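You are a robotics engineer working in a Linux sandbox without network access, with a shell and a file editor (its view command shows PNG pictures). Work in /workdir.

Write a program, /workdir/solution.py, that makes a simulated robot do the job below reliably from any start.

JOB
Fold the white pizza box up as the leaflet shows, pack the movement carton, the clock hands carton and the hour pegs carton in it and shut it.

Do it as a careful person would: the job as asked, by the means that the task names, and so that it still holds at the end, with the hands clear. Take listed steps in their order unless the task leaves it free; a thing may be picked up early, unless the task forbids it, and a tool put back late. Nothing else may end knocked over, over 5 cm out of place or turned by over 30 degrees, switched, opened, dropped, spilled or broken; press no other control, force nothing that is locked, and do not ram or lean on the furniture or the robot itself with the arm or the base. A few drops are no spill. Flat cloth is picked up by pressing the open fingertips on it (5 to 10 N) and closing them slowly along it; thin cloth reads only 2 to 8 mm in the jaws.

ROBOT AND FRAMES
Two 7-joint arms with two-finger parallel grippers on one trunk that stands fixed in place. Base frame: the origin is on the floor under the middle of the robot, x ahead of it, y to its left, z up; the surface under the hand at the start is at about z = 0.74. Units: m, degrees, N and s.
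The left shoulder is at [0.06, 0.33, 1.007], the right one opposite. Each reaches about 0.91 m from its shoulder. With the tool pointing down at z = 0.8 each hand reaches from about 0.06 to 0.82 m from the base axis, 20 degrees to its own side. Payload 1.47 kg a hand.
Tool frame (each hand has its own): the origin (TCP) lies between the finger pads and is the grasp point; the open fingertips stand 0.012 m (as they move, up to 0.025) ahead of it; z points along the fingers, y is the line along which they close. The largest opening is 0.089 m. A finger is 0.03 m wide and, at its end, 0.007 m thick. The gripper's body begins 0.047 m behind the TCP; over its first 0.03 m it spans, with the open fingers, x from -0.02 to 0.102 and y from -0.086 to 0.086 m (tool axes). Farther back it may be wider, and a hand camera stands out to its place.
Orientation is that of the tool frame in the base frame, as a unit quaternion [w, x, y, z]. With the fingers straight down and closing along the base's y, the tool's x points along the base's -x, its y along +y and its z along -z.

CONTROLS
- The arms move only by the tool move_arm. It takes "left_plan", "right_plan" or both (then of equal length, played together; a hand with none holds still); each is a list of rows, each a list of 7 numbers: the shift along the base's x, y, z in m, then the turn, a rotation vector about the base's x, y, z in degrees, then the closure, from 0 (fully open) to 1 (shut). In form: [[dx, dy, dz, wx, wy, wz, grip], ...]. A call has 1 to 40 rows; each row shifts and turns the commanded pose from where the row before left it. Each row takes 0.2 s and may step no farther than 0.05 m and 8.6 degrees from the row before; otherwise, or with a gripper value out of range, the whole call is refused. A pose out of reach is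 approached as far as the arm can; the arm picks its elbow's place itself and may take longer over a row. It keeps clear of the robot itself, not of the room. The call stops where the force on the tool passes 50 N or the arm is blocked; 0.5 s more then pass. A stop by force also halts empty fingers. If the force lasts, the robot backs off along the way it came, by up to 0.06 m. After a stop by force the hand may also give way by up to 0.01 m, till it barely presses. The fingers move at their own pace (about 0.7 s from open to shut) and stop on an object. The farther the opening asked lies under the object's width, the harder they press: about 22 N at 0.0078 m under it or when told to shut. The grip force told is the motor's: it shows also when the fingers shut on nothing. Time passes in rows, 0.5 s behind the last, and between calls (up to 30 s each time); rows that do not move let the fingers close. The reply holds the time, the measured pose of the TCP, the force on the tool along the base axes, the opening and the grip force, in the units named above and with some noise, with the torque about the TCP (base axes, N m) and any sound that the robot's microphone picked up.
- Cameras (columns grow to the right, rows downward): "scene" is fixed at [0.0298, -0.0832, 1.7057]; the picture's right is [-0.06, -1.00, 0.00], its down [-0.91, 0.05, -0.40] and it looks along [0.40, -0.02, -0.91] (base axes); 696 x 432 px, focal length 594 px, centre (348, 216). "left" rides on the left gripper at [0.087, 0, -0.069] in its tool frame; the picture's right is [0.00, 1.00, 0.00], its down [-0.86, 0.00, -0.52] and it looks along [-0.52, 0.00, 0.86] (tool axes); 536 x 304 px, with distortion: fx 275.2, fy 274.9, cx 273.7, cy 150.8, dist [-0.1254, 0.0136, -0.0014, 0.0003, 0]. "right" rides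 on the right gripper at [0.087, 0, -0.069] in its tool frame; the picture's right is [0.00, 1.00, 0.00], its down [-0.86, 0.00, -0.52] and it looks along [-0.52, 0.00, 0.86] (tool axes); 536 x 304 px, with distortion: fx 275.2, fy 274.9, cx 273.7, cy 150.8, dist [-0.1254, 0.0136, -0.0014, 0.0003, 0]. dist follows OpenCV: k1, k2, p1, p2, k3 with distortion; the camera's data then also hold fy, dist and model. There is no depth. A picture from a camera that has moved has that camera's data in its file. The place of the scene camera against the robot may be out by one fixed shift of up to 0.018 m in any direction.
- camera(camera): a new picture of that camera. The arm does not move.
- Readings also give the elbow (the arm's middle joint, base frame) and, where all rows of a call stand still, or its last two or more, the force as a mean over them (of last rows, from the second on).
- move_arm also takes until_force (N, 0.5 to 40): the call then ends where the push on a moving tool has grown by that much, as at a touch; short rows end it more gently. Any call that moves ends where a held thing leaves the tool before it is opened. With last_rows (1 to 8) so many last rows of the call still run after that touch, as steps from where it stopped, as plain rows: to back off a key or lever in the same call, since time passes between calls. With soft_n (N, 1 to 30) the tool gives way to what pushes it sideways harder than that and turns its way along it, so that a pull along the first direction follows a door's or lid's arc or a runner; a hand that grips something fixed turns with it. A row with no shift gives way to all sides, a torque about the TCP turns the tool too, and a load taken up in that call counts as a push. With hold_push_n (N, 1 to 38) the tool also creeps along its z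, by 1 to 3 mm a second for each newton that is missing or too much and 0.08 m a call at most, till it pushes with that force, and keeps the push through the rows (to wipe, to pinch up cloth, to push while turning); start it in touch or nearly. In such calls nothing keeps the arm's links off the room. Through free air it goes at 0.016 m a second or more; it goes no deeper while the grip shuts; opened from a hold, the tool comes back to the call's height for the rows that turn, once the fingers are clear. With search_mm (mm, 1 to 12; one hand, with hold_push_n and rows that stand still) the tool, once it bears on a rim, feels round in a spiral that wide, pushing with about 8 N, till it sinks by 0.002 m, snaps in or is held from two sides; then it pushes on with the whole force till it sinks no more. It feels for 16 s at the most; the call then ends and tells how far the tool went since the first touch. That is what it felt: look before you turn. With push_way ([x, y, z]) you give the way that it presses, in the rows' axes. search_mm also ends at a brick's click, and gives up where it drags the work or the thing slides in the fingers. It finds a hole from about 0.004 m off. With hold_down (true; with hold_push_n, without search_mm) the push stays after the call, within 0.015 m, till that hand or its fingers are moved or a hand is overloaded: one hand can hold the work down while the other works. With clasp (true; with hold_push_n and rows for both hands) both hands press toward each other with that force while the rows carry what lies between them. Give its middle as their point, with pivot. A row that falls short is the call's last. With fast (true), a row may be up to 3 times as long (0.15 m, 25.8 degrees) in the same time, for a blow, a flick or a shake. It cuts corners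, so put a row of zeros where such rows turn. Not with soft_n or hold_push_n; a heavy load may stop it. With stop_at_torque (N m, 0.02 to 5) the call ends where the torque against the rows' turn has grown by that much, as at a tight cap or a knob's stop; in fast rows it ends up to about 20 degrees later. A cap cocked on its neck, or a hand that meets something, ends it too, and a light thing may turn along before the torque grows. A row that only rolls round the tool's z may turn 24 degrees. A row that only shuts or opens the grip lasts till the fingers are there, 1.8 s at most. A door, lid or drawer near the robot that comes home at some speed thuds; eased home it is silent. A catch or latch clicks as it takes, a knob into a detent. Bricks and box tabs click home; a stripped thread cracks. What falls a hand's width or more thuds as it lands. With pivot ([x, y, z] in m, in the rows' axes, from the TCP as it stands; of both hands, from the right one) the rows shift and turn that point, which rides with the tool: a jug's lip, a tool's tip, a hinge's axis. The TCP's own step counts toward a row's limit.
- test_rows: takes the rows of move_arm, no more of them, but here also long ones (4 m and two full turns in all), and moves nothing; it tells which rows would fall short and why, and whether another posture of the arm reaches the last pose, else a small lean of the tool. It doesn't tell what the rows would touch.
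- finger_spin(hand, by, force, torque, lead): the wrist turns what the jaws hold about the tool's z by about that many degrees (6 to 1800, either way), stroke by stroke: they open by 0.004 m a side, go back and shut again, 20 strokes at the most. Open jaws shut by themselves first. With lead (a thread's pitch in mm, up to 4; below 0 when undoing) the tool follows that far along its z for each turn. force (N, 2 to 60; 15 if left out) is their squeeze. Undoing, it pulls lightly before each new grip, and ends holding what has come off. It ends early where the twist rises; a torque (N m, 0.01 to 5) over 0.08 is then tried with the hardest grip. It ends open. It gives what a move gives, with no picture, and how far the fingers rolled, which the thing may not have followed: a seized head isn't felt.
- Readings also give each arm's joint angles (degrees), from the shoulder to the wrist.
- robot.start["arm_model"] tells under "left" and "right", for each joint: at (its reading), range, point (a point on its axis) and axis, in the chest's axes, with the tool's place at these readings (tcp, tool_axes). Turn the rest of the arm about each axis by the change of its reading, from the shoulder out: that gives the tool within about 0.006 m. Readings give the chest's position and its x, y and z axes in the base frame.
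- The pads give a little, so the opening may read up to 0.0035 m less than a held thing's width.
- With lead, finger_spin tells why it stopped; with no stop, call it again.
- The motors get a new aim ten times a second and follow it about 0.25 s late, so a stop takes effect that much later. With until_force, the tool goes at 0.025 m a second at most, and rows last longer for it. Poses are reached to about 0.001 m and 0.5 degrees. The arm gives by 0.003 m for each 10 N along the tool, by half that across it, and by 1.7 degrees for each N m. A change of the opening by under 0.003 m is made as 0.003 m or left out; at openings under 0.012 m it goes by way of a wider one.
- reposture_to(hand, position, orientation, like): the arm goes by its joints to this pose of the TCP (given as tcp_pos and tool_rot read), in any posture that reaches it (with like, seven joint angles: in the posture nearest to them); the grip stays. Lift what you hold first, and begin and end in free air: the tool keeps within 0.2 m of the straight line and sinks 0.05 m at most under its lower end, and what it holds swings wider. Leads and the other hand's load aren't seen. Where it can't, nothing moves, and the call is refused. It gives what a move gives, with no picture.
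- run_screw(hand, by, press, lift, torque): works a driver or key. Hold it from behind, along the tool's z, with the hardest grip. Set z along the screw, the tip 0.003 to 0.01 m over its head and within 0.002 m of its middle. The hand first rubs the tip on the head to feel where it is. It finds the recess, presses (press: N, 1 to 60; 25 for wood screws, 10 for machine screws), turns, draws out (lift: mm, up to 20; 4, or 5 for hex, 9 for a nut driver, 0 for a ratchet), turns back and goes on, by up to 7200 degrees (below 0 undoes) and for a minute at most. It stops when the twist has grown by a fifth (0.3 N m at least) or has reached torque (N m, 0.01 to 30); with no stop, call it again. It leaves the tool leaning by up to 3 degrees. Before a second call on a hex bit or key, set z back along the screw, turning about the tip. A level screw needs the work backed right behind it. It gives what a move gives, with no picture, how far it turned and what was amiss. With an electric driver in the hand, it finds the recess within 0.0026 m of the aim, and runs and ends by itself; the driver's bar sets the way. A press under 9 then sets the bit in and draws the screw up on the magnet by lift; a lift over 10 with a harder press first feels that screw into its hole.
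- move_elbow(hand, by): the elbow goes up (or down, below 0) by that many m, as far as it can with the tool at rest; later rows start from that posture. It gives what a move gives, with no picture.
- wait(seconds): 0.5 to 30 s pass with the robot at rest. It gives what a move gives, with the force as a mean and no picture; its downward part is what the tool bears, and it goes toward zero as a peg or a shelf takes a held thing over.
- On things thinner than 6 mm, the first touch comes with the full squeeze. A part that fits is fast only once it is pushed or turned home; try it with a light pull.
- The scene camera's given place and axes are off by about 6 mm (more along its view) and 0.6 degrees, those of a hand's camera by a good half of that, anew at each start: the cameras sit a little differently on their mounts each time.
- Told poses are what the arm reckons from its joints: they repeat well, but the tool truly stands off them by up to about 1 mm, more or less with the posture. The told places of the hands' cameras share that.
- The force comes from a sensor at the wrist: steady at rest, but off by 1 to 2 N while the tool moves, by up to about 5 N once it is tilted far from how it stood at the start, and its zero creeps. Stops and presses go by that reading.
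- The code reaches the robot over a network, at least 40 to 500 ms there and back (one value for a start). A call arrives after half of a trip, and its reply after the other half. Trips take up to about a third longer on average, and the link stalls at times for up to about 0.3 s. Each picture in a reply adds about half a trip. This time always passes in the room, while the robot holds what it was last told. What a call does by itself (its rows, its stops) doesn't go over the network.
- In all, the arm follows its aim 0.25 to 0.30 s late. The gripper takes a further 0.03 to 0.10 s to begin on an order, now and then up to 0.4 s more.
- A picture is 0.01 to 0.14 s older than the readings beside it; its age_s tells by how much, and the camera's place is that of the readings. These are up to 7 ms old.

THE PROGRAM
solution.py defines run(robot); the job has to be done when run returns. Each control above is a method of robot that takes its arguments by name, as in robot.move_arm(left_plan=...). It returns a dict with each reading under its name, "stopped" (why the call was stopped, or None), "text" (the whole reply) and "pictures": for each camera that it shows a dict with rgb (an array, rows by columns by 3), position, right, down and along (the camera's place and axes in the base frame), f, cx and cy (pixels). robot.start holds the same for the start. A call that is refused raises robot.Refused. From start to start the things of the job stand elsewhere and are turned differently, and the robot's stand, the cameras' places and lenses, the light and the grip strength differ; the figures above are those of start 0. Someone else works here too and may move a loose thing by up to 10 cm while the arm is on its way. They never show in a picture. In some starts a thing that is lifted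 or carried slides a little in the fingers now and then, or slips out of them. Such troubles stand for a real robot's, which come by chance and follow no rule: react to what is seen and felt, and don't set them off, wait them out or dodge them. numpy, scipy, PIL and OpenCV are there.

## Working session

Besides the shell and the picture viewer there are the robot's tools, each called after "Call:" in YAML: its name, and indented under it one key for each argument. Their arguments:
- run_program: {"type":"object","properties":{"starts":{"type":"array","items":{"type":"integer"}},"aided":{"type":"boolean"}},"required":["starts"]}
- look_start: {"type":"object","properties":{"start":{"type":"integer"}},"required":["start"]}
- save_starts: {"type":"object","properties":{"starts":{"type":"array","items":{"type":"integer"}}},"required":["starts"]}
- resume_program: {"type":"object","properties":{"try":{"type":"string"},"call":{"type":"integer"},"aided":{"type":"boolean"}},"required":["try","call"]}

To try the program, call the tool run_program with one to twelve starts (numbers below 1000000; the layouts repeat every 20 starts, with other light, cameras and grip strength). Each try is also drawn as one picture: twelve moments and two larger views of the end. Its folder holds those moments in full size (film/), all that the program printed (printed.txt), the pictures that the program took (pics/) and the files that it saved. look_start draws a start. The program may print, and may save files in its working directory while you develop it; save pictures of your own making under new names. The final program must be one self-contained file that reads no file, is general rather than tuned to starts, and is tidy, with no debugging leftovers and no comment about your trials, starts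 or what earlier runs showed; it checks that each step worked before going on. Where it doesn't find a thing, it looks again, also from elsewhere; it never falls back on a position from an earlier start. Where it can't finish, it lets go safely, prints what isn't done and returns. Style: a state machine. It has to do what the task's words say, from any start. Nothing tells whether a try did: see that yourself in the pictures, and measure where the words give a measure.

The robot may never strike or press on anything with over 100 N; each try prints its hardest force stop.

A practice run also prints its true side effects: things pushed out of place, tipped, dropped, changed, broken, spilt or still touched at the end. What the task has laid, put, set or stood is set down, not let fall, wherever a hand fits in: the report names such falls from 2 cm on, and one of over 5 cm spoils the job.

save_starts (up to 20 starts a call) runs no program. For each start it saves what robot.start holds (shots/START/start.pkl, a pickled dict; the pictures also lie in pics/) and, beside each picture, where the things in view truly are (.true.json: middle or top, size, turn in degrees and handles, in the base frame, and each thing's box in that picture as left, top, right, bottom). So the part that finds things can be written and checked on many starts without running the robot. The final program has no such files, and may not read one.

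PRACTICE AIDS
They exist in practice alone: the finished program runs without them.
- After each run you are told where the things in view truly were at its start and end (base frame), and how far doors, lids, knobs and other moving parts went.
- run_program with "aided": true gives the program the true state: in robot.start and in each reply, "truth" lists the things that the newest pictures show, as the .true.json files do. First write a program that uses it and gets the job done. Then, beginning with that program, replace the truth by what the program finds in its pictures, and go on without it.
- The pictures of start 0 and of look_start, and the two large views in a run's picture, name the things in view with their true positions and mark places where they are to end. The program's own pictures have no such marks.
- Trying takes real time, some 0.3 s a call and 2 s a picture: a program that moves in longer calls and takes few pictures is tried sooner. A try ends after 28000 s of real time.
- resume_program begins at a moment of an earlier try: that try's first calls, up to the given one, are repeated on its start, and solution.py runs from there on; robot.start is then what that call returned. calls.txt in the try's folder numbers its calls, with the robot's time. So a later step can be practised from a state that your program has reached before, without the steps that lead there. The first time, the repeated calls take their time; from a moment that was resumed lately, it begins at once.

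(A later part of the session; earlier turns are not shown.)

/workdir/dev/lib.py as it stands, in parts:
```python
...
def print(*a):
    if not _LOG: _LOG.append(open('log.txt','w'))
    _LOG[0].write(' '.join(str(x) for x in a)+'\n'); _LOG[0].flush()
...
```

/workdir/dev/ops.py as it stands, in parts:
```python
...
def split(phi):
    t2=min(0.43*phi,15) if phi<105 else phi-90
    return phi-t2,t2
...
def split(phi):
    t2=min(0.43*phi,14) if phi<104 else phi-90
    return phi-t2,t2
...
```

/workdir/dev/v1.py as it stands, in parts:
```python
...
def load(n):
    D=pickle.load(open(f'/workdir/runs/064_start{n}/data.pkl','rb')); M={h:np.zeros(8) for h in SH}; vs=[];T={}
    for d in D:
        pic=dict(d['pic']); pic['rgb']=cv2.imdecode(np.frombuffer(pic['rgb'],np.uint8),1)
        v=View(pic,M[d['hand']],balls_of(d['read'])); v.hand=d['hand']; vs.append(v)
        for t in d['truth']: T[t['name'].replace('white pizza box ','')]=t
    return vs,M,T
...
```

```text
truly, at the end (base frame, m): white pizza box middle [0.352, -0.257, 0.741], turned 179.0 degrees; white pizza box back wall middle [0.351, -0.349, 0.766], turned to 87.4 degrees (shut 90.0, open 0.0); white pizza box left back ear middle [0.42, -0.346, 0.766], turned to 89.4 degrees (shut 90.0, open 0.0); green cloth middle [0.482, 0.379, 0.757], its own corners [[0.441, 0.494, 0.741], [0.47, 0.403, 0.74], [0.598, 0.283, 0.741], [0.417, 0.343, 0.741]], 25% lying open; white pizza box lid middle [0.352, -0.264, 0.79], turned to 92.7 degrees (shut 90.0, open 0.0); white pizza box right lid wing middle [0.262, -0.259, 0.771], turned to 94.7 degrees (shut 90.0, open 0.0); white pizza box right side middle [0.256, -0.255, 0.766], turned to 89.8 degrees (shut 90.0, open 0.0); white pizza box left lid wing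 middle [0.443, -0.262, 0.771], turned to 94.4 degrees (shut 90.0, open 0.0); white pizza box left side middle [0.449, -0.258, 0.766], turned to 89.4 degrees (shut 90.0, open 0.0); white pizza box wall top middle [0.353, -0.168, 0.79], turned to 92.0 degrees (shut 90.0, open 0.0); white pizza box lid flap middle [0.353, -0.176, 0.77], turned to 86.9 degrees (shut 90.0, open 0.0); white pizza box inner wall middle [0.353, -0.172, 0.766], turned to 87.2 degrees (shut 90.0, open 0.0); white pizza box front wall middle [0.353, -0.165, 0.766], turned to 89.4 degrees (shut 90.0, open 0.0); box folding leaflet middle [0.696, -0.288, 0.873], turned -87.0 degrees
truly, parts that move: white pizza box inner wall turns from 90 (shut) to 0 (open) degrees: 0 at the start, 0 to 110.3 on the way, 87.2 at the end; white pizza box wall top turns from 90 (shut) to 0 (open) degrees: -0 at the start, -0 to 96.8 on the way, 92 at the end; white pizza box back wall turns from 90 (shut) to 0 (open) degrees: -0 at the start, -0.2 to 90.5 on the way, 87.4 at the end; white pizza box front wall turns from 90 (shut) to 0 (open) degrees: -0 at the start, -0.1 to 90.8 on the way, 89.4 at the end; white pizza box right back ear turns from 90 (shut) to 0 (open) degrees: 0 at the start, -27.8 to 152.7 on the way, 89.4 at the end; white pizza box right side turns from 90 (shut) to 0 (open) degrees: 0 at the start, 0 to 146.1 on the way, 89.8 at the end; white pizza box left back ear turns from 90 (shut) to 0 (open) degrees: 0 at the start, -18.6 to 149.3 on the way, 89.4 at the end; white pizza box right front ear turns from 90 (shut) to 0 (open) degrees: -0 at the start, -27.8 to 147.7 on the way, 89.6 at the end
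The box is folded, packed and shut.

start 365: the program ran to its end; ended at 1170 s after 594 calls; force stops 0; side effects: none; picture: runs/127_start365/film.png
truly, at the start (base frame, m): white pizza box middle [0.43, -0.136, 0.741], turned 153.0 degrees; movement carton middle [0.353, 0.182, 0.763], turned -95.0 degrees; white pizza box inside top [0.429, -0.138, 0.743], turned 153.0 degrees; clock hands carton middle [0.437, 0.175, 0.76], turned -95.0 degrees; hour pegs carton middle [0.512, 0.168, 0.761], turned -95.0 degrees; order goods board middle [0.432, 0.175, 0.746], turned -95.0 degrees; white pizza box back wall middle [0.376, -0.24, 0.741], turned to -0.0 degrees (shut 90.0, open 0.0); white pizza box left side middle [0.537, -0.192, 0.741], turned to 0.0 degrees (shut 90.0, open 0.0); white pizza box right side middle [0.322, -0.081, 0.741], turned to 0.0 degrees (shut 90.0, open 0.0); white pizza box left back ear middle [0.484, -0.295, 0.741], turned to 0.0 degrees (shut 90.0, open 0.0); white pizza box front wall middle [0.483, -0.033, 0.741], turned to -0.0 degrees (shut 90.0, open 0.0); white pizza box right back ear middle [0.269, -0.184, 0.741], turned to 0.0 degrees (shut 90.0, open 0.0); white pizza box wall top middle [0.495, -0.008, 0.741], turned to -0.0 degrees (shut 90.0, open 0.0); white pizza box left front ear middle [0.591, -0.087, 0.741], turned to -0.0 degrees (shut 90.0, open 0.0); white pizza box right front ear middle [0.376, 0.023, 0.741], turned to -0.0 degrees (shut 90.0, open 0.0); box folding leaflet middle [0.711, -0.075, 0.873], turned -91.0 degrees
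truly, at the end (base frame, m): white pizza box middle [0.461, -0.128, 0.741], turned 178.0 degrees; green cloth middle [0.532, 0.479, 0.757], its own corners [[0.491, 0.594, 0.741], [0.52, 0.503, 0.74], [0.648, 0.383, 0.741], [0.467, 0.443, 0.741]], 25% lying open; white pizza box back wall middle [0.458, -0.221, 0.766], turned to 87.4 degrees (shut 90.0, open 0.0); white pizza box left back ear middle [0.527, -0.219, 0.766], turned to 89.4 degrees (shut 90.0, open 0.0); order goods board middle [0.432, 0.175, 0.746], turned -95.0 degrees; white pizza box right lid wing middle [0.37, -0.129, 0.771], turned to 94.9 degrees (shut 90.0, open 0.0); white pizza box lid middle [0.461, -0.136, 0.79], turned to 92.6 degrees (shut 90.0, open 0.0); white pizza box right side middle [0.364, -0.125, 0.766], turned to 89.3 degrees (shut 90.0, open 0.0)
truly, parts that move: white pizza box back wall turns from 90 (shut) to 0 (open) degrees: -0 at the start, -0.5 to 90.5 on the way, 87.4 at the end; white pizza box left side turns from 90 (shut) to 0 (open) degrees: 0 at the start, 0 to 145.8 on the way, 89.4 at the end; white pizza box right side turns from 90 (shut) to 0 (open) degrees: 0 at the start, 0 to 146.5 on the way, 89.3 at the end; white pizza box left back ear turns from 90 (shut) to 0 (open) degrees: 0 at the start, -27.3 to 150.7 on the way, 89.4 at the end; white pizza box front wall turns from 90 (shut) to 0 (open) degrees: -0 at the start, -0 to 90.9 on the way, 89.4 at the end; white pizza box right back ear turns from 90 (shut) to 0 (open) degrees: 0 at the start, -27.9 to 149.8 on the way, 89.4 at the end; white pizza box wall top turns from 90 (shut) to 0 (open) degrees: -0 at the start, -0 to 97.6 on the way, 91.1 at the end; white pizza box left front ear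 turns from 90 (shut) to 0 (open) degrees: -0 at the start, -27.4 to 150.3 on the way, 89.6 at the end
pack the second carton: stopped in row 14 (left hand): the held thing left the tool; the commanded pose is now the measured one
pack the second carton: the clock hands carton is not in view
The box is folded, packed and shut.

start 366: the program ran to its end; ended at 1041 s after 521 calls; force stops 0; side effects: none; picture: runs/127_start366/film.png
truly, at the start (base frame, m): white pizza box middle [0.524, -0.078, 0.741], turned -174.0 degrees; movement carton middle [0.453, 0.223, 0.763], turned -88.0 degrees; white pizza box inside top [0.524, -0.08, 0.743], turned -174.0 degrees; clock hands carton middle [0.538, 0.225, 0.76], turned -88.0 degrees; hour pegs carton middle [0.613, 0.228, 0.761], turned -88.0 degrees; order goods board middle [0.533, 0.225, 0.746], turned -88.0 degrees; white pizza box right back ear middle [0.416, -0.206, 0.741], turned to 0.0 degrees (shut 90.0, open 0.0); white pizza box right side middle [0.403, -0.091, 0.741], turned to 0.0 degrees (shut 90.0, open 0.0); white pizza box back wall middle [0.536, -0.194, 0.741], turned to -0.0 degrees (shut 90.0, open 0.0); white pizza box inner wall middle [0.506, 0.092, 0.741], turned to 0.0 degrees (shut 90.0, open 0.0); white pizza box right lid wing middle [0.438, -0.319, 0.741], turned to 0.0 degrees (shut 90.0, open 0.0); white pizza box lid middle [0.548, -0.304, 0.741], turned to 0.0 degrees (shut 90.0, open 0.0); white pizza box wall top middle [0.509, 0.065, 0.741], turned to -0.0 degrees (shut 90.0, open 0.0); white pizza box right front ear middle [0.391, 0.026, 0.741], turned to -0.0 degrees (shut 90.0, open 0.0); white pizza box front wall middle [0.512, 0.037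, 0.741], turned to -0.0 degrees (shut 90.0, open 0.0); white pizza box left back ear middle [0.656, -0.181, 0.741], turned to 0.0 degrees (shut 90.0, open 0.0)
truly, at the end (base frame, m): white pizza box middle [0.492, -0.091, 0.741], turned -172.0 degrees; green cloth middle [0.632, 0.53, 0.757], its own corners [[0.591, 0.644, 0.741], [0.62, 0.553, 0.74], [0.748, 0.433, 0.741], [0.567, 0.493, 0.741]], 25% lying open; order goods board middle [0.533, 0.225, 0.746], turned -88.0 degrees; white pizza box back wall middle [0.504, -0.183, 0.766], turned to 87.4 degrees (shut 90.0, open 0.0)
truly, parts that move: white pizza box right back ear turns from 90 (shut) to 0 (open) degrees: 0 at the start, -32.1 to 154.5 on the way, 89.4 at the end; white pizza box right side turns from 90 (shut) to 0 (open) degrees: 0 at the start, 0 to 147.6 on the way, 89.7 at the end; white pizza box back wall turns from 90 (shut) to 0 (open) degrees: -0 at the start, -0.1 to 90.5 on the way, 87.4 at the end; white pizza box inner wall turns from 90 (shut) to 0 (open) degrees: 0 at the start, 0 to 110.5 on the way, 85.3 at the end; white pizza box right lid wing turns from 90 (shut) to 0 (open) degrees: 0 at the start, 0 to 164 on the way, 95.5 at the end; white pizza box lid turns from 90 (shut) to 0 (open) degrees: 0 at the start, -0.1 to 92.7 on the way, 92.7 at the end; white pizza box wall top turns from 90 (shut) to 0 (open) degrees: -0 at the start, -0 to 97.1 on the way, 93.9 at the end; white pizza box right front ear turns from 90 (shut) to 0 (open) degrees: -0 at the start, -32.1 to 150 on the way, 89.6 at the end
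The box is folded, packed and shut.

start 367: the program ran to its end; ended at 894 s after 478 calls; force stops 0; side effects: none; picture: runs/127_start367/film.png
truly, at the start (base frame, m): white pizza box middle [0.448, -0.137, 0.741], turned -171.0 degrees; movement carton middle [0.524, 0.165, 0.763], turned 72.0 degrees; white pizza box inside top [0.448, -0.139, 0.743], turned -171.0 degrees; clock hands carton middle [0.444, 0.192, 0.76], turned 72.0 degrees; hour pegs carton middle [0.372, 0.215, 0.761], turned 72.0 degrees; white pizza box front wall middle [0.431, -0.022, 0.741], turned to -0.0 degrees (shut 90.0, open 0.0); white pizza box left side middle [0.568, -0.119, 0.741], turned to 0.0 degrees (shut 90.0, open 0.0); order goods board middle [0.448, 0.19, 0.746], turned 72.0 degrees; white pizza box wall top middle [0.426, 0.005, 0.741], turned to -0.0 degrees (shut 90.0, open 0.0); white pizza box right side middle [0.328, -0.155, 0.741], turned to 0.0 degrees (shut 90.0, open 0.0); white pizza box back wall middle [0.466, -0.252, 0.741], turned to -0.0 degrees (shut 90.0, open 0.0); white pizza box inner wall middle [0.422, 0.033, 0.741], turned to -0.0 degrees (shut 90.0, open 0.0); white pizza box left front ear middle [0.55, -0.003, 0.741], turned to -0.0 degrees (shut 90.0, open 0.0); white pizza box right front ear middle [0.311, -0.039, 0.741], turned to -0.0 degrees (shut 90.0, open 0.0); white pizza box left back ear middle [0.585, -0.233, 0.741], turned to 0.0 degrees (shut 90.0, open 0.0); white pizza box right back ear middle [0.346, -0.27, 0.741], turned to 0.0 degrees (shut 90.0, open 0.0)
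truly, at the end (base frame, m): white pizza box middle [0.471, -0.113, 0.741], turned -172.0 degrees; green cloth middle [0.532, 0.479, 0.757], its own corners [[0.491, 0.594, 0.741], [0.52, 0.503, 0.74], [0.648, 0.383, 0.741], [0.467, 0.443, 0.741]], 25% lying open; white pizza box back wall middle [0.483, -0.205, 0.766], turned to 87.5 degrees (shut 90.0, open 0.0); order goods board middle [0.448, 0.19, 0.746], turned 72.0 degrees; white pizza box right lid wing middle [0.382, -0.129, 0.771], turned to 95.9 degrees (shut 90.0, open 0.0); white pizza box right side middle [0.375, -0.126, 0.766], turned to 89.6 degrees (shut 90.0, open 0.0); white pizza box left back ear middle [0.551, -0.192, 0.766], turned to 89.4 degrees (shut 90.0, open 0.0); white pizza box lid middle [0.472, -0.121, 0.79], turned to 92.7 degrees (shut 90.0, open 0.0)
truly, parts that move: white pizza box front wall turns from 90 (shut) to 0 (open) degrees: -0 at the start, -0 to 90.5 on the way, 89.4 at the end; white pizza box left side turns from 90 (shut) to 0 (open) degrees: 0 at the start, 0 to 149.3 on the way, 89.6 at the end; white pizza box wall top turns from 90 (shut) to 0 (open) degrees: -0 at the start, -0 to 96.8 on the way, 93.5 at the end; white pizza box right side turns from 90 (shut) to 0 (open) degrees: 0 at the start, 0 to 149.8 on the way, 89.6 at the end; white pizza box back wall turns from 90 (shut) to 0 (open) degrees: -0 at the start, -0.1 to 90.5 on the way, 87.5 at the end; white pizza box inner wall turns from 90 (shut) to 0 (open) degrees: -0 at the start, -0 to 110.4 on the way, 85.7 at the end; white pizza box left front ear turns from 90 (shut) to 0 (open) degrees: -0 at the start, -39.9 to 150.1 on the way, 89.6 at the end; white pizza box right front ear turns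 from 90 (shut) to 0 (open) degrees: -0 at the start, -41.5 to 150.1 on the way, 89.6 at the end
The box is folded, packed and shut.

start 368: the program ran to its end; ended at 907 s after 465 calls; force stops 0; side effects: none; picture: runs/127_start368/film.png
truly, at the start (base frame, m): white pizza box middle [0.497, -0.107, 0.741], turned 175.0 degrees; movement carton middle [0.471, 0.252, 0.763], turned -89.0 degrees; white pizza box inside top [0.497, -0.109, 0.743], turned 175.0 degrees; clock hands carton middle [0.556, 0.253, 0.76], turned -89.0 degrees; hour pegs carton middle [0.631, 0.254, 0.761], turned -89.0 degrees; order goods board middle [0.551, 0.253, 0.746], turned -89.0 degrees; white pizza box right side middle [0.377, -0.097, 0.741], turned to 0.0 degrees (shut 90.0, open 0.0); white pizza box inner wall middle [0.512, 0.064, 0.741], turned to 0.0 degrees (shut 90.0, open 0.0); white pizza box back wall middle [0.487, -0.223, 0.741], turned to -0.0 degrees (shut 90.0, open 0.0); white pizza box right back ear middle [0.367, -0.212, 0.741], turned to 0.0 degrees (shut 90.0, open 0.0); white pizza box wall top middle [0.51, 0.036, 0.741], turned to -0.0 degrees (shut 90.0, open 0.0); white pizza box right front ear middle [0.387, 0.02, 0.741], turned to -0.0 degrees (shut 90.0, open 0.0); white pizza box front wall middle [0.507, 0.009, 0.741], turned to -0.0 degrees (shut 90.0, open 0.0); white pizza box lid middle [0.478, -0.334, 0.741], turned to 0.0 degrees (shut 90.0, open 0.0); white pizza box left side middle [0.618, -0.118, 0.741], turned to 0.0 degrees (shut 90.0, open 0.0); white pizza box right lid wing middle [0.367, -0.327, 0.741], turned to 0.0 degrees (shut 90.0, open 0.0)
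truly, at the end (base frame, m): white pizza box middle [0.475, -0.093, 0.741], turned -172.0 degrees; green cloth middle [0.582, 0.479, 0.757], its own corners [[0.541, 0.594, 0.741], [0.57, 0.503, 0.74], [0.698, 0.383, 0.741], [0.517, 0.443, 0.741]], 25% lying open; order goods board middle [0.551, 0.253, 0.746], turned -89.0 degrees; white pizza box back wall middle [0.487, -0.185, 0.766], turned to 87.5 degrees (shut 90.0, open 0.0); white pizza box right lid wing middle [0.386, -0.109, 0.77], turned to 94.9 degrees (shut 90.0, open 0.0)
truly, parts that move: white pizza box right side turns from 90 (shut) to 0 (open) degrees: 0 at the start, 0 to 146.1 on the way, 89.6 at the end; white pizza box inner wall turns from 90 (shut) to 0 (open) degrees: 0 at the start, 0 to 109.6 on the way, 85.4 at the end; white pizza box back wall turns from 90 (shut) to 0 (open) degrees: -0 at the start, -0.1 to 90.5 on the way, 87.5 at the end; white pizza box right back ear turns from 90 (shut) to 0 (open) degrees: 0 at the start, -27.9 to 154 on the way, 89.4 at the end; white pizza box wall top turns from 90 (shut) to 0 (open) degrees: -0 at the start, -0 to 97.2 on the way, 93.7 at the end; white pizza box right front ear turns from 90 (shut) to 0 (open) degrees: -0 at the start, -27.9 to 150.4 on the way, 89.6 at the end; white pizza box front wall turns from 90 (shut) to 0 (open) degrees: -0 at the start, -0 to 90.6 on the way, 89.4 at the end; white pizza box lid turns from 90 (shut) to 0 (open) degrees: 0 at the start, 0 to 93.1 on the way, 93.1 at the end
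The box is folded, packed and shut.

start 369: the program ran to its end; ended at 940 s after 486 calls; force stops 0; side effects: none; picture: runs/127_start369/film.png
truly, at the start (base frame, m): white pizza box middle [0.546, -0.247, 0.741], turned 152.0 degrees; movement carton middle [0.65, 0.045, 0.763], turned 78.0 degrees; white pizza box inside top [0.545, -0.249, 0.743], turned 152.0 degrees; clock hands carton middle [0.567, 0.063, 0.76], turned 78.0 degrees; hour pegs carton middle [0.494, 0.078, 0.761], turned 78.0 degrees; white pizza box right side middle [0.439, -0.19, 0.741], turned to 0.0 degrees (shut 90.0, open 0.0); white pizza box right back ear middle [0.384, -0.292, 0.741], turned to 0.0 degrees (shut 90.0, open 0.0); order goods board middle [0.572, 0.062, 0.746], turned 78.0 degrees; white pizza box back wall middle [0.491, -0.35, 0.741], turned to -0.0 degrees (shut 90.0, open 0.0); white pizza box right front ear middle [0.495, -0.087, 0.741], turned to -0.0 degrees (shut 90.0, open 0.0); white pizza box right lid wing middle [0.339, -0.398, 0.741], turned to 0.0 degrees (shut 90.0, open 0.0); white pizza box front wall middle [0.601, -0.145, 0.741], turned to -0.0 degrees (shut 90.0, open 0.0); white pizza box lid middle [0.438, -0.447, 0.741], turned to -0.0 degrees (shut 90.0, open 0.0); white pizza box wall top middle [0.614, -0.121, 0.741], turned to -0.0 degrees (shut 90.0, open 0.0); white pizza box inner wall middle [0.627, -0.096, 0.741], turned to 0.0 degrees (shut 90.0, open 0.0); white pizza box left side middle [0.652, -0.305, 0.741], turned to 0.0 degrees (shut 90.0, open 0.0)
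truly, at the end (base frame, m): white pizza box middle [0.471, -0.172, 0.741], turned -173.0 degrees; white pizza box back wall middle [0.482, -0.264, 0.766], turned to 87.5 degrees (shut 90.0, open 0.0); white pizza box right lid wing middle [0.381, -0.187, 0.771], turned to 94.8 degrees (shut 90.0, open 0.0); white pizza box right side middle [0.375, -0.184, 0.766], turned to 89.6 degrees (shut 90.0, open 0.0); white pizza box left back ear middle [0.55, -0.251, 0.766], turned to 89.4 degrees (shut 90.0, open 0.0); white pizza box lid middle [0.472, -0.179, 0.79], turned to 92.9 degrees (shut 90.0, open 0.0)
truly, parts that move: white pizza box right side turns from 90 (shut) to 0 (open) degrees: 0 at the start, 0 to 147.4 on the way, 89.6 at the end; white pizza box right back ear turns from 90 (shut) to 0 (open) degrees: 0 at the start, -30.7 to 152.4 on the way, 89.4 at the end; white pizza box back wall turns from 90 (shut) to 0 (open) degrees: -0 at the start, -0.5 to 90.5 on the way, 87.5 at the end; white pizza box right front ear turns from 90 (shut) to 0 (open) degrees: -0 at the start, -30.7 to 150.7 on the way, 89.6 at the end; white pizza box right lid wing turns from 90 (shut) to 0 (open) degrees: 0 at the start, 0 to 163.8 on the way, 94.8 at the end; white pizza box front wall turns from 90 (shut) to 0 (open) degrees: -0 at the start, -0 to 90.7 on the way, 89.4 at the end; white pizza box lid turns from 90 (shut) to 0 (open) degrees: -0 at the start, -0 to 92.9 on the way, 92.9 at the end; white pizza box wall top turns from 90 (shut) to 0 (open) degrees: -0 at the start, -0 to 97.3 on the way, 92.5 at the end
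The box is folded, packed and shut.
```

```bash
cd /workdir && cmp solution.py keep/solution_127.py && echo same && python3 dev/sheet.py 127 && cat dev/sheet.py | head -30
```

```text
same
import sys,glob,re,json,numpy as np
from PIL import Image,ImageDraw
# per run: the last hand picture that looks into the open packed box, and the last picture of all
runs=sorted(glob.glob(f'runs/{sys.argv[1]}*')); tiles=[]
for r in runs:
    pics=sorted(glob.glob(r+'/pics/*.png'),key=lambda p:int(re.search(r'/(\d+)_',p[len(r):])[1]))
    left=[p for p in pics if 'left' in p]
    row=[]
    for p in (left[-5],left[-1]):
        im=Image.open(p).convert('RGB').resize((402,228)); ImageDraw.Draw(im).text((4,4),r[-8:]+' '+p.split('/')[-1],fill=(255,0,0)); row.append(im)
    tiles+=row
W=4; H=-(-len(tiles)//W); S=Image.new('RGB',(402*W,228*H))
for i,t in enumerate(tiles): S.paste(t,(402*(i%W),228*(i//W)))
S.save('v/sheet.png')
```

View /workdir/v/sheet.png

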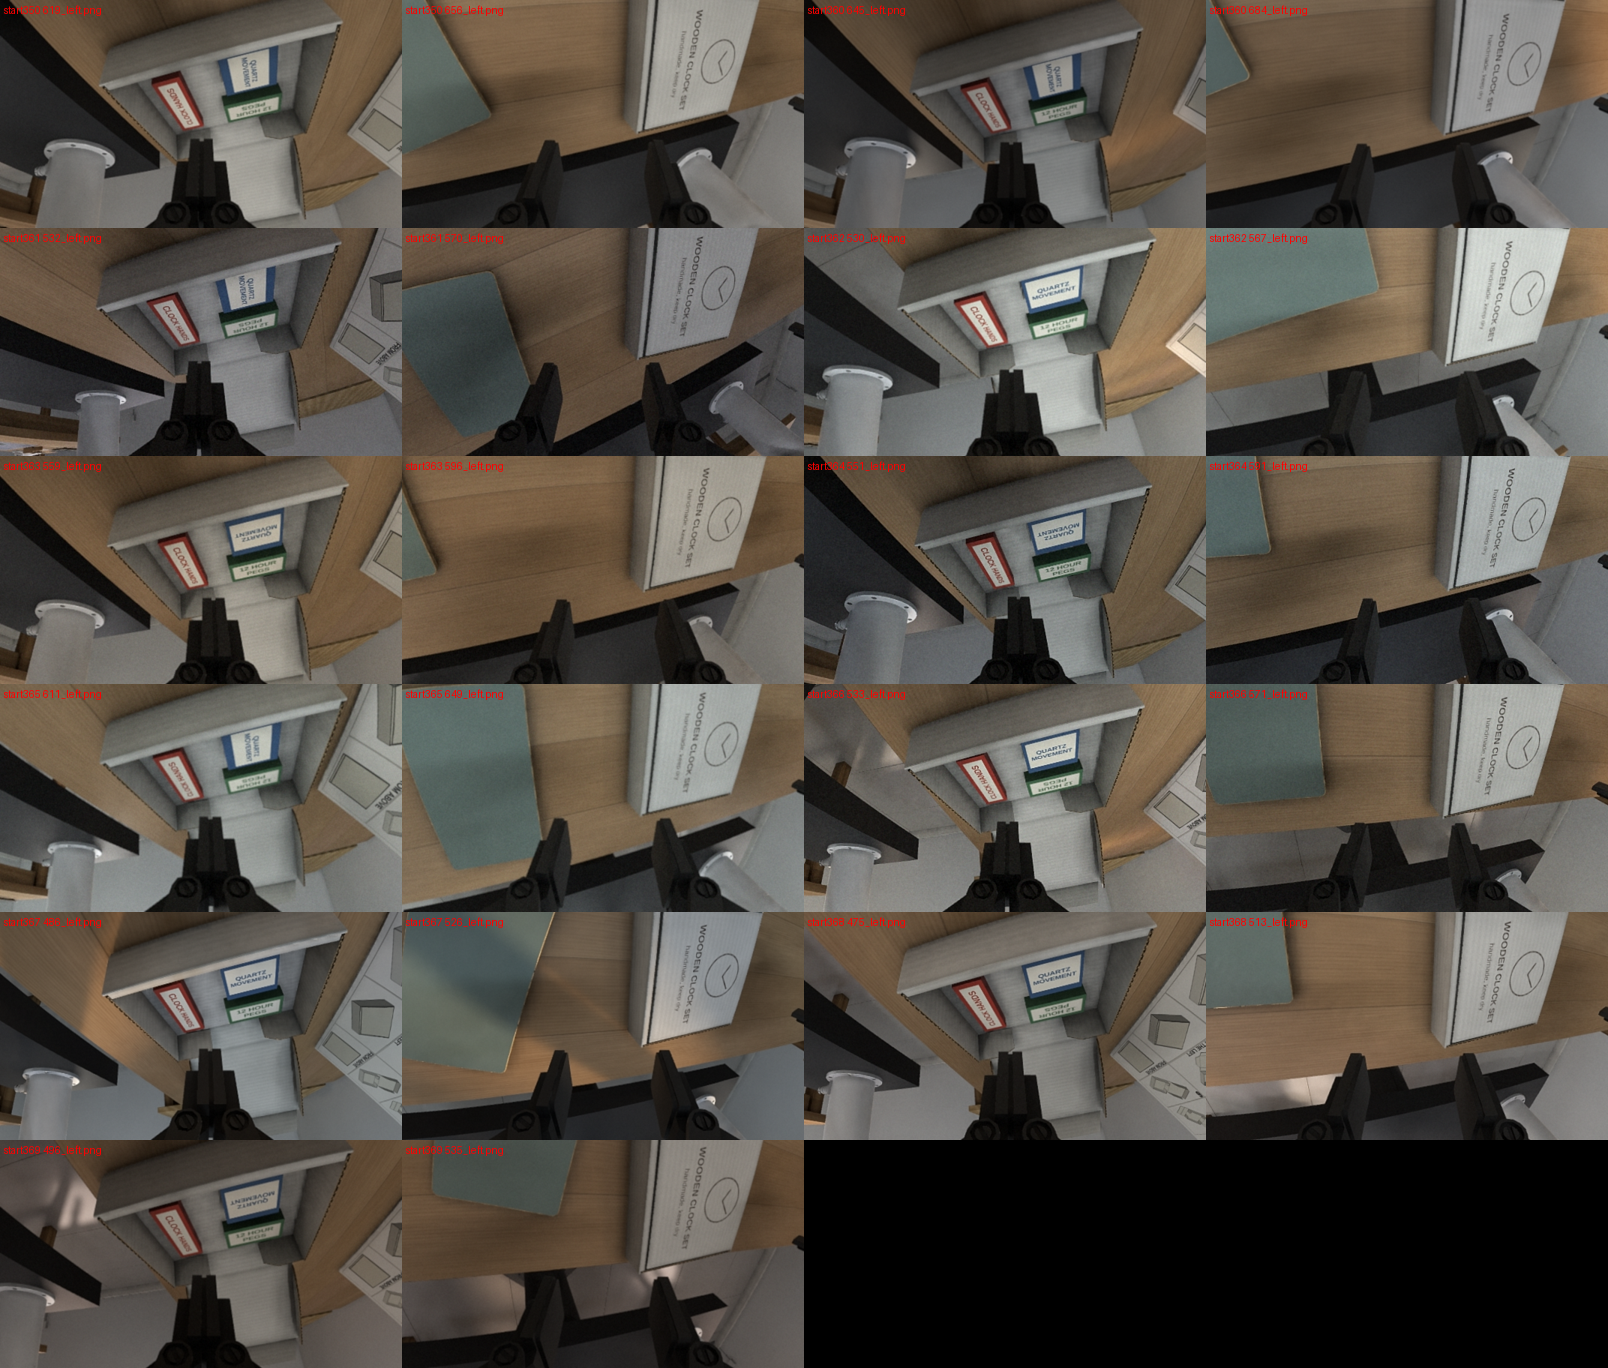

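View /workdir/runs/127_start350/film.png

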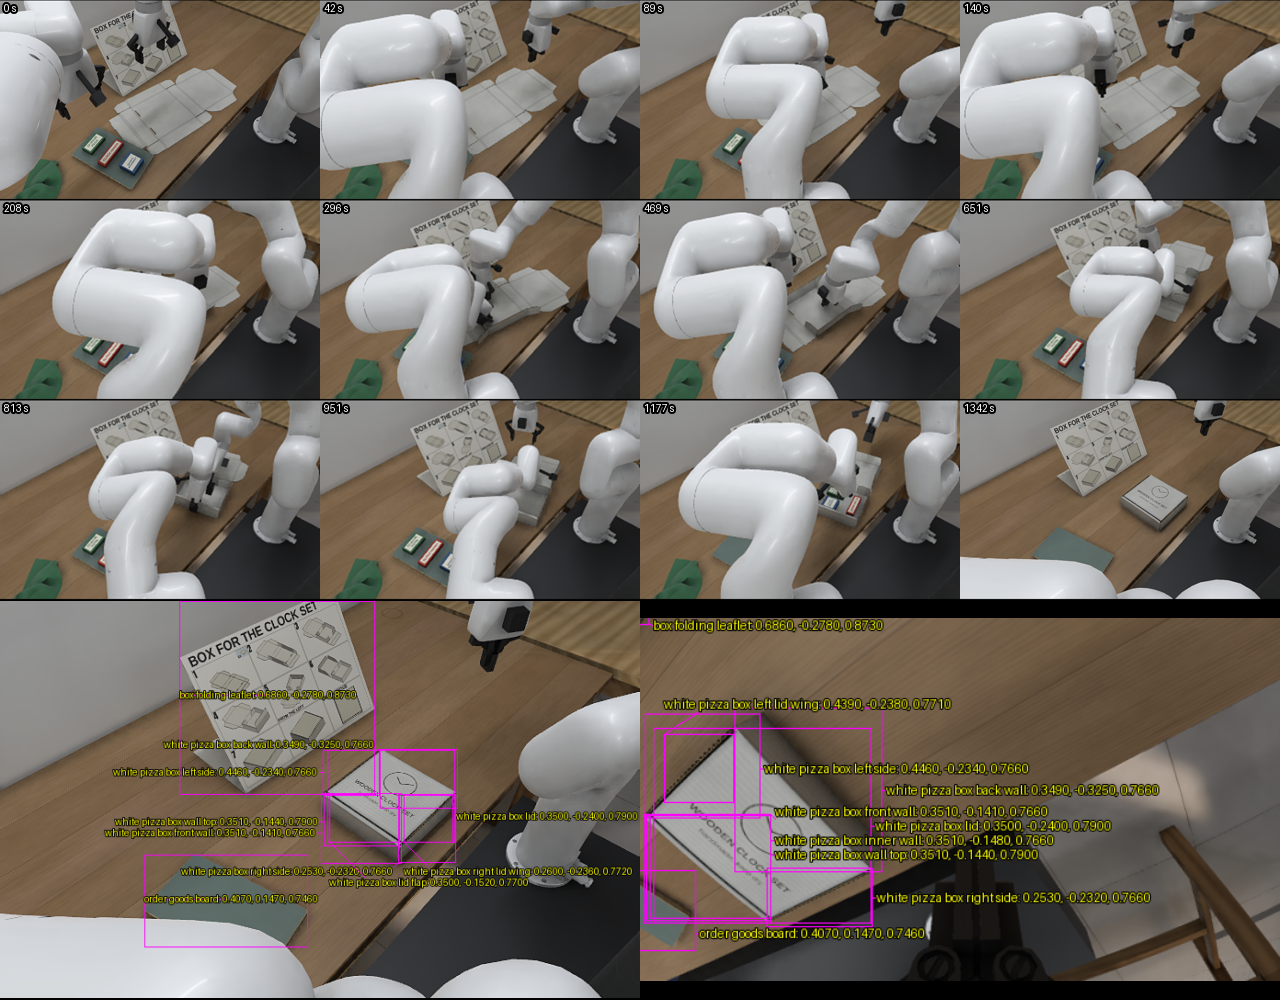

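```bash
cd /workdir && grep -v "move_arm$\|camera$\|move_elbow$\|wait$" runs/127_start350/calls.txt | head; awk '$2>380 && $2<560' runs/127_start350/calls.txt | awk '{printf "%s:%s:%s ",$1,$2,substr($4,1,6)}'; echo; python3 - <<'E'
import json,glob,re,numpy as np
np.set_printoptions(precision=3,suppress=True)
for p in sorted(glob.glob('/workdir/runs/127_start350/pics/*.json')):
    n=int(re.search(r'pics/(\d+)',p)[1])
    if 185<n<275:
        d=json.load(open(p)); print(p.split('/')[-1],np.array(d['position']),np.array(d['along']),{k:v for k,v in d.items() if 'time' in k})
E
sed -n '/^class Ear/,/^class Strip/p' src/h_folds.py | head -60
```

```text
169:380.3:move_a 170:382.4:move_a 171:383.5:move_a 172:384.9:move_a 173:386.4:move_a 174:386.8:camera 175:388.8:move_a 176:392.0:move_a 177:398.6:move_a 178:402.5:wait 179:404.7:move_a 180:406.1:move_a 181:406.5:camera 182:410.8:move_a 183:414.7:move_a 184:416.1:move_e 185:419.8:move_a 186:420.2:camera 187:422.2:move_a 188:424.6:move_a 189:426.3:move_a 190:428.3:move_a 191:430.2:move_a 192:432.4:move_a 193:432.8:camera 194:436.6:move_a 195:438.1:move_e 196:440.2:move_a 197:440.7:camera 198:441.3:camera 199:443.5:move_a 200:446.4:move_a 201:448.5:move_a 202:449.6:move_a 203:450.8:move_a 204:452.3:move_a 205:452.7:camera 206:456.6:move_a 207:461.7:move_a 208:466.5:move_a 209:469.1:move_a 210:471.3:move_a 211:473.9:move_a 212:474.3:camera 213:474.9:camera 214:478.9:move_a 215:481.9:move_a 216:484.1:move_a 217:485.3:move_a 218:486.7:move_a 219:488.2:move_a 220:488.7:camera 221:491.2:move_a 222:494.4:move_a 223:499.6:move_a 224:503.5:wait 225:505.7:move_a 226:507.1:move_a 227:507.5:camera 228:511.1:move_a 229:519.5:move_a 230:525.5:move_a 231:525.9:camera 232:527.8:move_a 233:530.2:move_a 234:532.0:move_a 235:539.0:move_a 236:540.9:move_a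 237:543.2:move_a 238:543.6:camera 239:549.3:move_a 240:550.8:move_e 241:554.5:move_a 242:556.0:move_e 243:556.4:camera 244:557.0:camera 245:559.3:move_a 
193_right.json [ 0.517 -0.285  0.959] [ 0.143  0.492 -0.859] {}
196_right.json [ 0.568 -0.225  0.974] [-0.462  0.228 -0.857] {}
201_left.json [ 0.353 -0.048  0.975] [-0.315  0.091 -0.945] {}
202_right.json [ 0.396 -0.315  0.956] [ 0.054  0.543 -0.838] {}
210_left.json [ 0.353 -0.048  0.975] [-0.315  0.091 -0.945] {}
218_left.json [ 0.412 -0.033  0.974] [-0.319  0.093 -0.943] {}
224_left.json [ 0.513 -0.104  0.96 ] [-0.144 -0.493 -0.858] {}
231_left.json [ 0.491 -0.087  0.959] [-0.067 -0.514 -0.855] {}
235_left.json [ 0.562 -0.001  0.957] [-0.247 -0.486 -0.839] {}
236_right.json [ 0.323 -0.29   0.958] [ 0.246  0.487 -0.838] {}
244_left.json [ 0.561 -0.001  0.957] [-0.247 -0.486 -0.839] {}
252_left.json [ 0.564 -0.002  0.957] [-0.249 -0.489 -0.836] {}
253_right.json [ 0.321 -0.29   0.96 ] [ 0.257  0.486 -0.836] {}
260_left.json [ 0.563 -0.002  0.958] [-0.248 -0.49  -0.836] {}
268_left.json [0.513 0.038 0.957] [-0.239 -0.49  -0.838] {}
273_right.json [ 0.297 -0.107  0.959] [-0.066 -0.512 -0.856] {}
class Ear(namedtuple("Ear", "across end camera")):
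    """An ear of a standing side: across points to that side, end to the ear."""

    def pose(self, angle):
        """The shut fingers behind the ear. At first they lean away from the side, so as not to push
        it over; then they rise, to carry the ear over the floor's slots."""
        along = self.end * cos(angle) - self.across * sin(angle)
        inward = -self.across * cos(angle) - self.end * sin(angle)
        axes = tool_axes(self.camera, self.across, ramp(angle, (45, 90), (12, 0)))
        depth = FINGER_HALF * abs(inward @ axes[:, 0]) + FINGER_THICK * abs(inward @ axes[:, 1]) + HALF_CARD
        spot = 96.5 * self.across + 88 * self.end + 36 * along - depth * inward
        return press_at(spot + Z * ramp(angle, (50, 115), (6, 23)), axes)


def turn_ear_in(hand, ear, start, top):
    hand.move([withdrawn(ear.pose(start), 62)])
    hand.lower_to(ear.pose(start))
    if hand.move([ear.pose(angle) for angle in np.linspace(start, top, 16)[1:]], until_force=12):
        raise Trouble("the ear is caught")
    hand.job.call("wait", seconds=3)
    hand.move([ear.pose(angle) for angle in np.linspace(top, 70, 5)[1:]] + [raised(ear.pose(70), 75)])


class Strip(Flap):
```

```bash
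cd /workdir && cat > solution.py <<'E'
def run(robot):
    print(robot.start.get("text")[:1300])
    for camera in ("scene", "left", "right"):
        robot.camera(camera=camera)
E
cat src/c_arm.py; grep -n -B2 -A32 "def best" src/g_plan.py
```

```text
# ---------------------------------------------------------------- the arms' shape and reach

UPPER_ARM, FOREARM, FOREARM_BEND = 297.7, 351.1, 12.75
WRIST_BACK, WRIST_ASIDE = 247, 76
HAND_BALLS = np.array([(0, 28, -92, 38), (0, -28, -92, 38), (0, 0, -135, 44), (0, 0, -185, 44),
                       (0, 0, -235, 48), (90, 0, -80, 30), (55, 0, -120, 24)], float)
FINGER_BALLS = np.array([(4, -8, 17), (6, -30, 18), (10, -52, 18), (28, -74, 20)], float)
RADII = np.concatenate([FINGER_BALLS[:, 2], FINGER_BALLS[:, 2], HAND_BALLS[:, 3],
                        [45, 54, 46, 46, 48, 52, 56, 62], [68, 80, 84, 84]])
HAND = 2 * len(FINGER_BALLS) + len(HAND_BALLS)  # the balls up to here belong to the hand


def arm_posture(shoulder, tcp, axes, most_roll=145):
    """Wrist and elbow of an arm with its elbow up, the roll of its last joint, and the mm by
    which the arm is from being stretched, folded up or so straight at the wrist that it may flip."""
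    along = axes[..., 2]
    back = tcp - WRIST_BACK * along
    across = unit(np.cross(Z, back - shoulder))
    aside = unit(np.cross(across, along))
    wrist = back + WRIST_ASIDE * aside
    span = np.linalg.norm(wrist - shoulder, axis=-1)
    way = unit(wrist - shoulder)
    ahead = np.clip((span ** 2 + UPPER_ARM ** 2 - FOREARM ** 2) / (2 * span), -UPPER_ARM, UPPER_ARM)
    up = unit(Z - way * way[..., 2:])
    elbow = shoulder + way * ahead[..., None] + up * np.sqrt(UPPER_ARM ** 2 - ahead ** 2)[..., None]
    forearm = unit(wrist - elbow)
    bend = np.degrees(np.arctan2(-dot(forearm, aside), dot(forearm, along))) + FOREARM_BEND
    roll = np.degrees(np.arctan2(-dot(aside, axes[..., 1]), -dot(aside, axes[..., 0])))
    slack = np.minimum.reduce([UPPER_ARM + FOREARM - 8 - span, span - 160, 2 * (most_roll - abs(roll)),
                               np.interp(bend, (-90, -25, 4, 14, 90), (-130, -4, 4, 24, 180)),
                               np.linalg.norm((wrist - shoulder)[..., :2], axis=-1) - 140])
    return wrist, elbow, roll, slack


def hand_balls(tcp, axes, opening):
    """Centres of the balls (see RADII) that stand for fingers, hand and camera."""
    opening = np.asarray(opening, float)[..., None]
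    aside, ahead = opening / 2 + FINGER_BALLS[:, 0], finger_reach(opening) + FINGER_BALLS[:, 1]
    fingers = [np.stack([0 * aside, s * aside, ahead], -1) for s in (1, -1)]
    hand = np.broadcast_to(HAND_BALLS[:, :3], opening.shape[:-1] + (len(HAND_BALLS), 3))
    return tcp[..., None, :] + np.concatenate([*fingers, hand], -2) @ np.swapaxes(axes, -1, -2)


def arm_balls(tcp, axes, opening, wrist, elbow, shoulder):
    """The hand's balls, followed by those of wrist, forearm and upper arm."""
    motor = wrist + 50 * unit(np.cross(axes[..., 2], wrist - tcp))
    forearm = np.linspace(wrist, elbow, 7, axis=-2)
    upper_arm = np.linspace(elbow, shoulder, 5, axis=-2)[..., 1:, :]
    return np.concatenate([hand_balls(tcp, axes, opening), motor[..., None, :], forearm, upper_arm], -2)


def arm_gap(balls, others):
    """Least gap between two arms, for every pairing of their postures."""
    a, b = balls.reshape(-1, 3), others.reshape(-1, 3)
    squares = dot(a, a)[:, None] + dot(b, b) - 2 * a @ b.T
    gaps = np.sqrt(squares.clip(0)).reshape(-1, len(RADII), len(b) // len(RADII), len(RADII))
    return (gaps - RADII[:, None, None] - RADII).min((1, 3))


74-        return np.column_stack([self.margins(c.hand, c.poses, places)[0].min(1) for c in choices])
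75-
76:    def best_at(self, place, works, holds):
77-        """The best way to work, and to hold with the other hand, with the box at this place."""
78-        best = Plan(-np.inf, -np.inf, place, None, None)
79-        for worker in self.job.hands:
80-            options = [hold for hold in holds if hold.hand is not worker]
81-            if options:
82-                poses = [pose for hold in options for pose in hold.poses]
83-                held, held_balls = self.margins(options[0].hand, poses, place[None])
84-                held, costs = held.reshape(len(options), -1).min(1), vec(*(hold.cost for hold in options))
85-                held_balls = held_balls.reshape(len(options), -1, len(RADII), 3)
86-            for work in (work for work in works if work.hand is worker):
87-                margin, balls = self.margins(worker, work.poses, place[None])
88-                margin, hold, cost = min(margin.min(), AMPLE), None, work.cost
89-                if holds:
90-                    useful = np.flatnonzero(np.minimum(held, margin) - costs - cost > best.score) if options else []
91-                    if not len(useful):
92-                        continue
93-                    gaps = 0.7 * (arm_gap(held_balls[useful], balls).reshape(len(useful), -1).min(1) - self.wariness)
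94-                    both = np.minimum(np.minimum(held[useful], gaps), margin)
95-                    k = (both - costs[useful]).argmax()
96-                    margin, hold, cost = both[k], options[useful[k]], cost + costs[useful[k]]
97-                if margin - cost > best.score:
98-                    best = Plan(margin - cost, margin, place, work, hold)
99-        return best
100-
101-    def free_places(self):
102-        """Places to which the box can slide straight without meeting anything or tipping."""
103-        box, around = self.job.box, self.job.around
104-        outline = box.but(place=(0, 0, 0)).points()[::3]
105-
106-        def room(place):
107-            leaflet, low = around.room(to_world(place, outline))
108-            return min(leaflet.min(), low.min())
--
118-        return np.array(places).reshape(-1, 3)
119-
120:    def best(self, works, holds):
121-        """The best plan, with the box where it lies if that is good enough."""
122-        here = self.job.box.place
123-        best = self.best_at(here, works, holds)
124-        places = self.free_places() if best.margin < 8 else []
125-        if len(places):
126-            trouble = 6 + np.linalg.norm((places - here) * (1, 1, 3), axis=1) / 40
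127-            bounds = (self.margins_of(works, places).clip(max=AMPLE) - [w.cost for w in works]).max(1) - trouble
128-            for i in np.argsort(-bounds)[:250]:
129-                if bounds[i] <= best.score or best.margin > 18:
130-                    break
131-                plan = self.best_at(places[i], works, holds)
132-                if plan.score - trouble[i] > best.score:
133-                    best = plan._replace(score=plan.score - trouble[i])
134-        return best
135-
136-    def route(self, hand, start, roll, goal, other_balls, height=None):
137-        """Margin and poses of the best way from start to goal, by default high over the box."""
138-        tallest = max(outline[:, 2].max() for outline in self.job.box.outlines()) if self.job.box else 0
139-        height = height or max(HOVER - 15, tallest + 40)
140-        first, last = raised(start, height), raised(goal, height)
141-        twist = roll - arm_posture(hand.shoulder, *last[:2])[2]
142-        routes = [sweep(first, last, twist)]
143-        for via in (vec(400, last.tcp[1], height + 70), vec(420, hand.side * 300, height + 90)):
144-            there, turned = (Pose(via, turn(Z, hand.bearing(via) - hand.bearing(end.tcp)) @ end.axes, end.opening)
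145-                             for end in (first, last))
146-            routes.append(sweep(first, there, 0) + sweep(there, turned, twist) + sweep(turned, last, 0))
147-        judged = []
148-        for cost, poses in enumerate(routes):
149-            poses = [first, *poses, goal]
150-            margins, balls = self.margins(hand, poses, passing=True)
151-            margin = min(margins.min(), arm_gap(balls, other_balls).min(), AMPLE)
152-            judged.append((margin - 5 * cost, poses))
```

Call:
resume_program:
  try: "127_start350"
  call: 208

```text
start 350: the program ran to its end; ended at 468 s after 3 calls; force stops 1, the hardest at 56 N; side effects: set box is still touched; set box left front ear is still touched; picture: runs/128_start350/film.png
truly, at the start (base frame, m): white pizza box middle [0.416, -0.118, 0.741], turned 169.0 degrees; movement carton middle [0.329, 0.129, 0.763], turned -77.0 degrees; white pizza box inside top [0.416, -0.119, 0.743], turned 169.0 degrees; clock hands carton middle [0.412, 0.148, 0.76], turned -77.0 degrees; hour pegs carton middle [0.485, 0.165, 0.761], turned -77.0 degrees; order goods board middle [0.407, 0.147, 0.746], turned -77.0 degrees; white pizza box left side middle [0.535, -0.14, 0.741], turned to 0.0 degrees (shut 90.0, open 0.0); white pizza box front wall middle [0.438, -0.004, 0.741], turned to -0.0 degrees (shut 90.0, open 0.0); white pizza box wall top middle [0.443, 0.024, 0.741], turned to -0.0 degrees (shut 90.0, open 0.0); white pizza box left front ear middle [0.557, -0.025, 0.741], turned to -0.0 degrees (shut 90.0, open 0.0); white pizza box inner wall middle [0.448, 0.051, 0.741], turned to -0.0 degrees (shut 90.0, open 0.0); white pizza box back wall middle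 [0.395, -0.232, 0.741], turned to -0.0 degrees (shut 90.0, open 0.0); white pizza box right side middle [0.297, -0.095, 0.741], turned to 0.0 degrees (shut 90.0, open 0.0); white pizza box left back ear middle [0.514, -0.254, 0.741], turned to 0.0 degrees (shut 90.0, open 0.0); white pizza box right front ear middle [0.319, 0.02, 0.741], turned to 0.0 degrees (shut 90.0, open 0.0); box folding leaflet middle [0.686, -0.278, 0.873], turned -92.0 degrees
truly, at the end (base frame, m): white pizza box middle [0.385, -0.162, 0.741], turned 173.0 degrees; movement carton middle [0.329, 0.128, 0.763], turned -77.0 degrees; white pizza box inside top [0.385, -0.164, 0.743], turned 173.0 degrees; white pizza box left front ear middle [0.465, -0.078, 0.769], turned to 81.7 degrees (shut 90.0, open 0.0); white pizza box back wall middle [0.372, -0.278, 0.741], turned to 0.0 degrees (shut 90.0, open 0.0); white pizza box front wall middle [0.398, -0.047, 0.742], turned to 0.0 degrees (shut 90.0, open 0.0); white pizza box wall top middle [0.402, -0.019, 0.742], turned to -0.0 degrees (shut 90.0, open 0.0); white pizza box inner wall middle [0.405, 0.008, 0.742], turned to -0.0 degrees (shut 90.0, open 0.0); white pizza box right side middle [0.286, -0.151, 0.766], turned to 81.6 degrees (shut 90.0, open 0.0); white pizza box left side middle [0.483, -0.173, 0.766], turned to 84.7 degrees (shut 90.0, open 0.0); white pizza box right back ear middle [0.264, -0.263, 0.765], turned to -17.1 degrees (shut 90.0, open 0.0); white pizza box left back ear middle [0.476, -0.288, 0.765], turned to -12.3 degrees (shut 90.0, open 0.0); white pizza box right front ear middle [0.325, -0.064, 0.77], turned to 85.7 degrees (shut 90.0, open 0.0); white pizza box lid middle [0.359, -0.388, 0.741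], turned to -0.0 degrees (shut 90.0, open 0.0); white pizza box right lid wing middle [0.248, -0.378, 0.742], turned to 0.0 degrees (shut 90.0, open 0.0); order goods board middle [0.407, 0.147, 0.746], turned -77.0 degrees
truly, parts that move: white pizza box left side turns from 90 (shut) to 0 (open) degrees: 0 at the start, 0 to 146.3 on the way, 84.7 at the end; white pizza box front wall turns from 90 (shut) to 0 (open) degrees: -0 at the start, -0 to -0 on the way, 0 at the end; white pizza box wall top turns from 90 (shut) to 0 (open) degrees: -0 at the start, -0 to -0 on the way, -0 at the end; white pizza box left front ear turns from 90 (shut) to 0 (open) degrees: -0 at the start, -27.9 to 81.7 on the way, 81.7 at the end; white pizza box inner wall turns from 90 (shut) to 0 (open) degrees: -0 at the start, -0 to -0 on the way, -0 at the end; white pizza box back wall turns from 90 (shut) to 0 (open) degrees: -0 at the start, -0 to 0.1 on the way, 0 at the end; white pizza box right side turns from 90 (shut) to 0 (open) degrees: 0 at the start, 0 to 148.3 on the way, 81.6 at the end; white pizza box left back ear turns from 90 (shut) to 0 (open) degrees: 0 at the start, -27.9 to 0.2 on the way, -12.3 at the end
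time: 466.5
left_tcp_pos: [0.4643, -0.0599, 0.7787]
left_tool_rot: [-0.009, 0.755, 0.656, -0.008]
left_force: [0.8, 0.9, -0.7]
left_ft_torque: [-0.02, 0.04, 0.0]
left_width: 0.0
left_grasp_force: 19.4
left_joint angles: [23.2, 34.9, 23.0, 104.4, -17.1, 45.4, 136.8]
left_elbow: [0.2421, 0.229, 1.2201]
right_tcp_pos: [0.3726, -0.2099, 0.767]
right_tool_rot: [0.071, -0.653, 0.75, -0.083]
right_force: [-3.3, 0.7, 7.8]
right_ft_torque: [0.02, 0.05, 0.01]
right_width: 0.0
right_grasp_force: 18.6
right_joint angles: [-32.1, -2.7, 51.0, 164.1, -29.6, 7.4, 145.9]
right_elbow: [0.098, -0.3059, 1.301]
left joints allow a turn about the tool's z of: [340.0, -80.0]
chest position: [0.0, 0.0003, 1.0069]
chest axes: [[1.0, 0.0, 0.0001], [0.0, 1.0, -0.0001], [-0.0001, 0.0001, 1.0]]
stops so far: 1, the hardest at 56 N
stopped in row 11 (right hand): the force on the tool passed its limit at 56 N (the readings are from after the stop); the commanded pose is now the measured one
```

```bash
cd /workdir && cp keep/solution_127.py solution.py && ls runs/128*/pics && python3 - <<'E'
import glob
from PIL import Image
d=glob.glob('/workdir/runs/128*')[0]
ps=sorted(glob.glob(d+'/pics/*.png'))[-3:]
im=Image.new('RGB',(696+536,608))
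for p in ps:
    im.paste(Image.open(p),(0,0) if 'scene' in p else (696,0) if 'left' in p else (696,304))
im.save('/workdir/v/stop350.png')
E
```

```text
249_scene.json
249_scene.png
250_left.json
250_left.png
251_right.json
251_right.png
```

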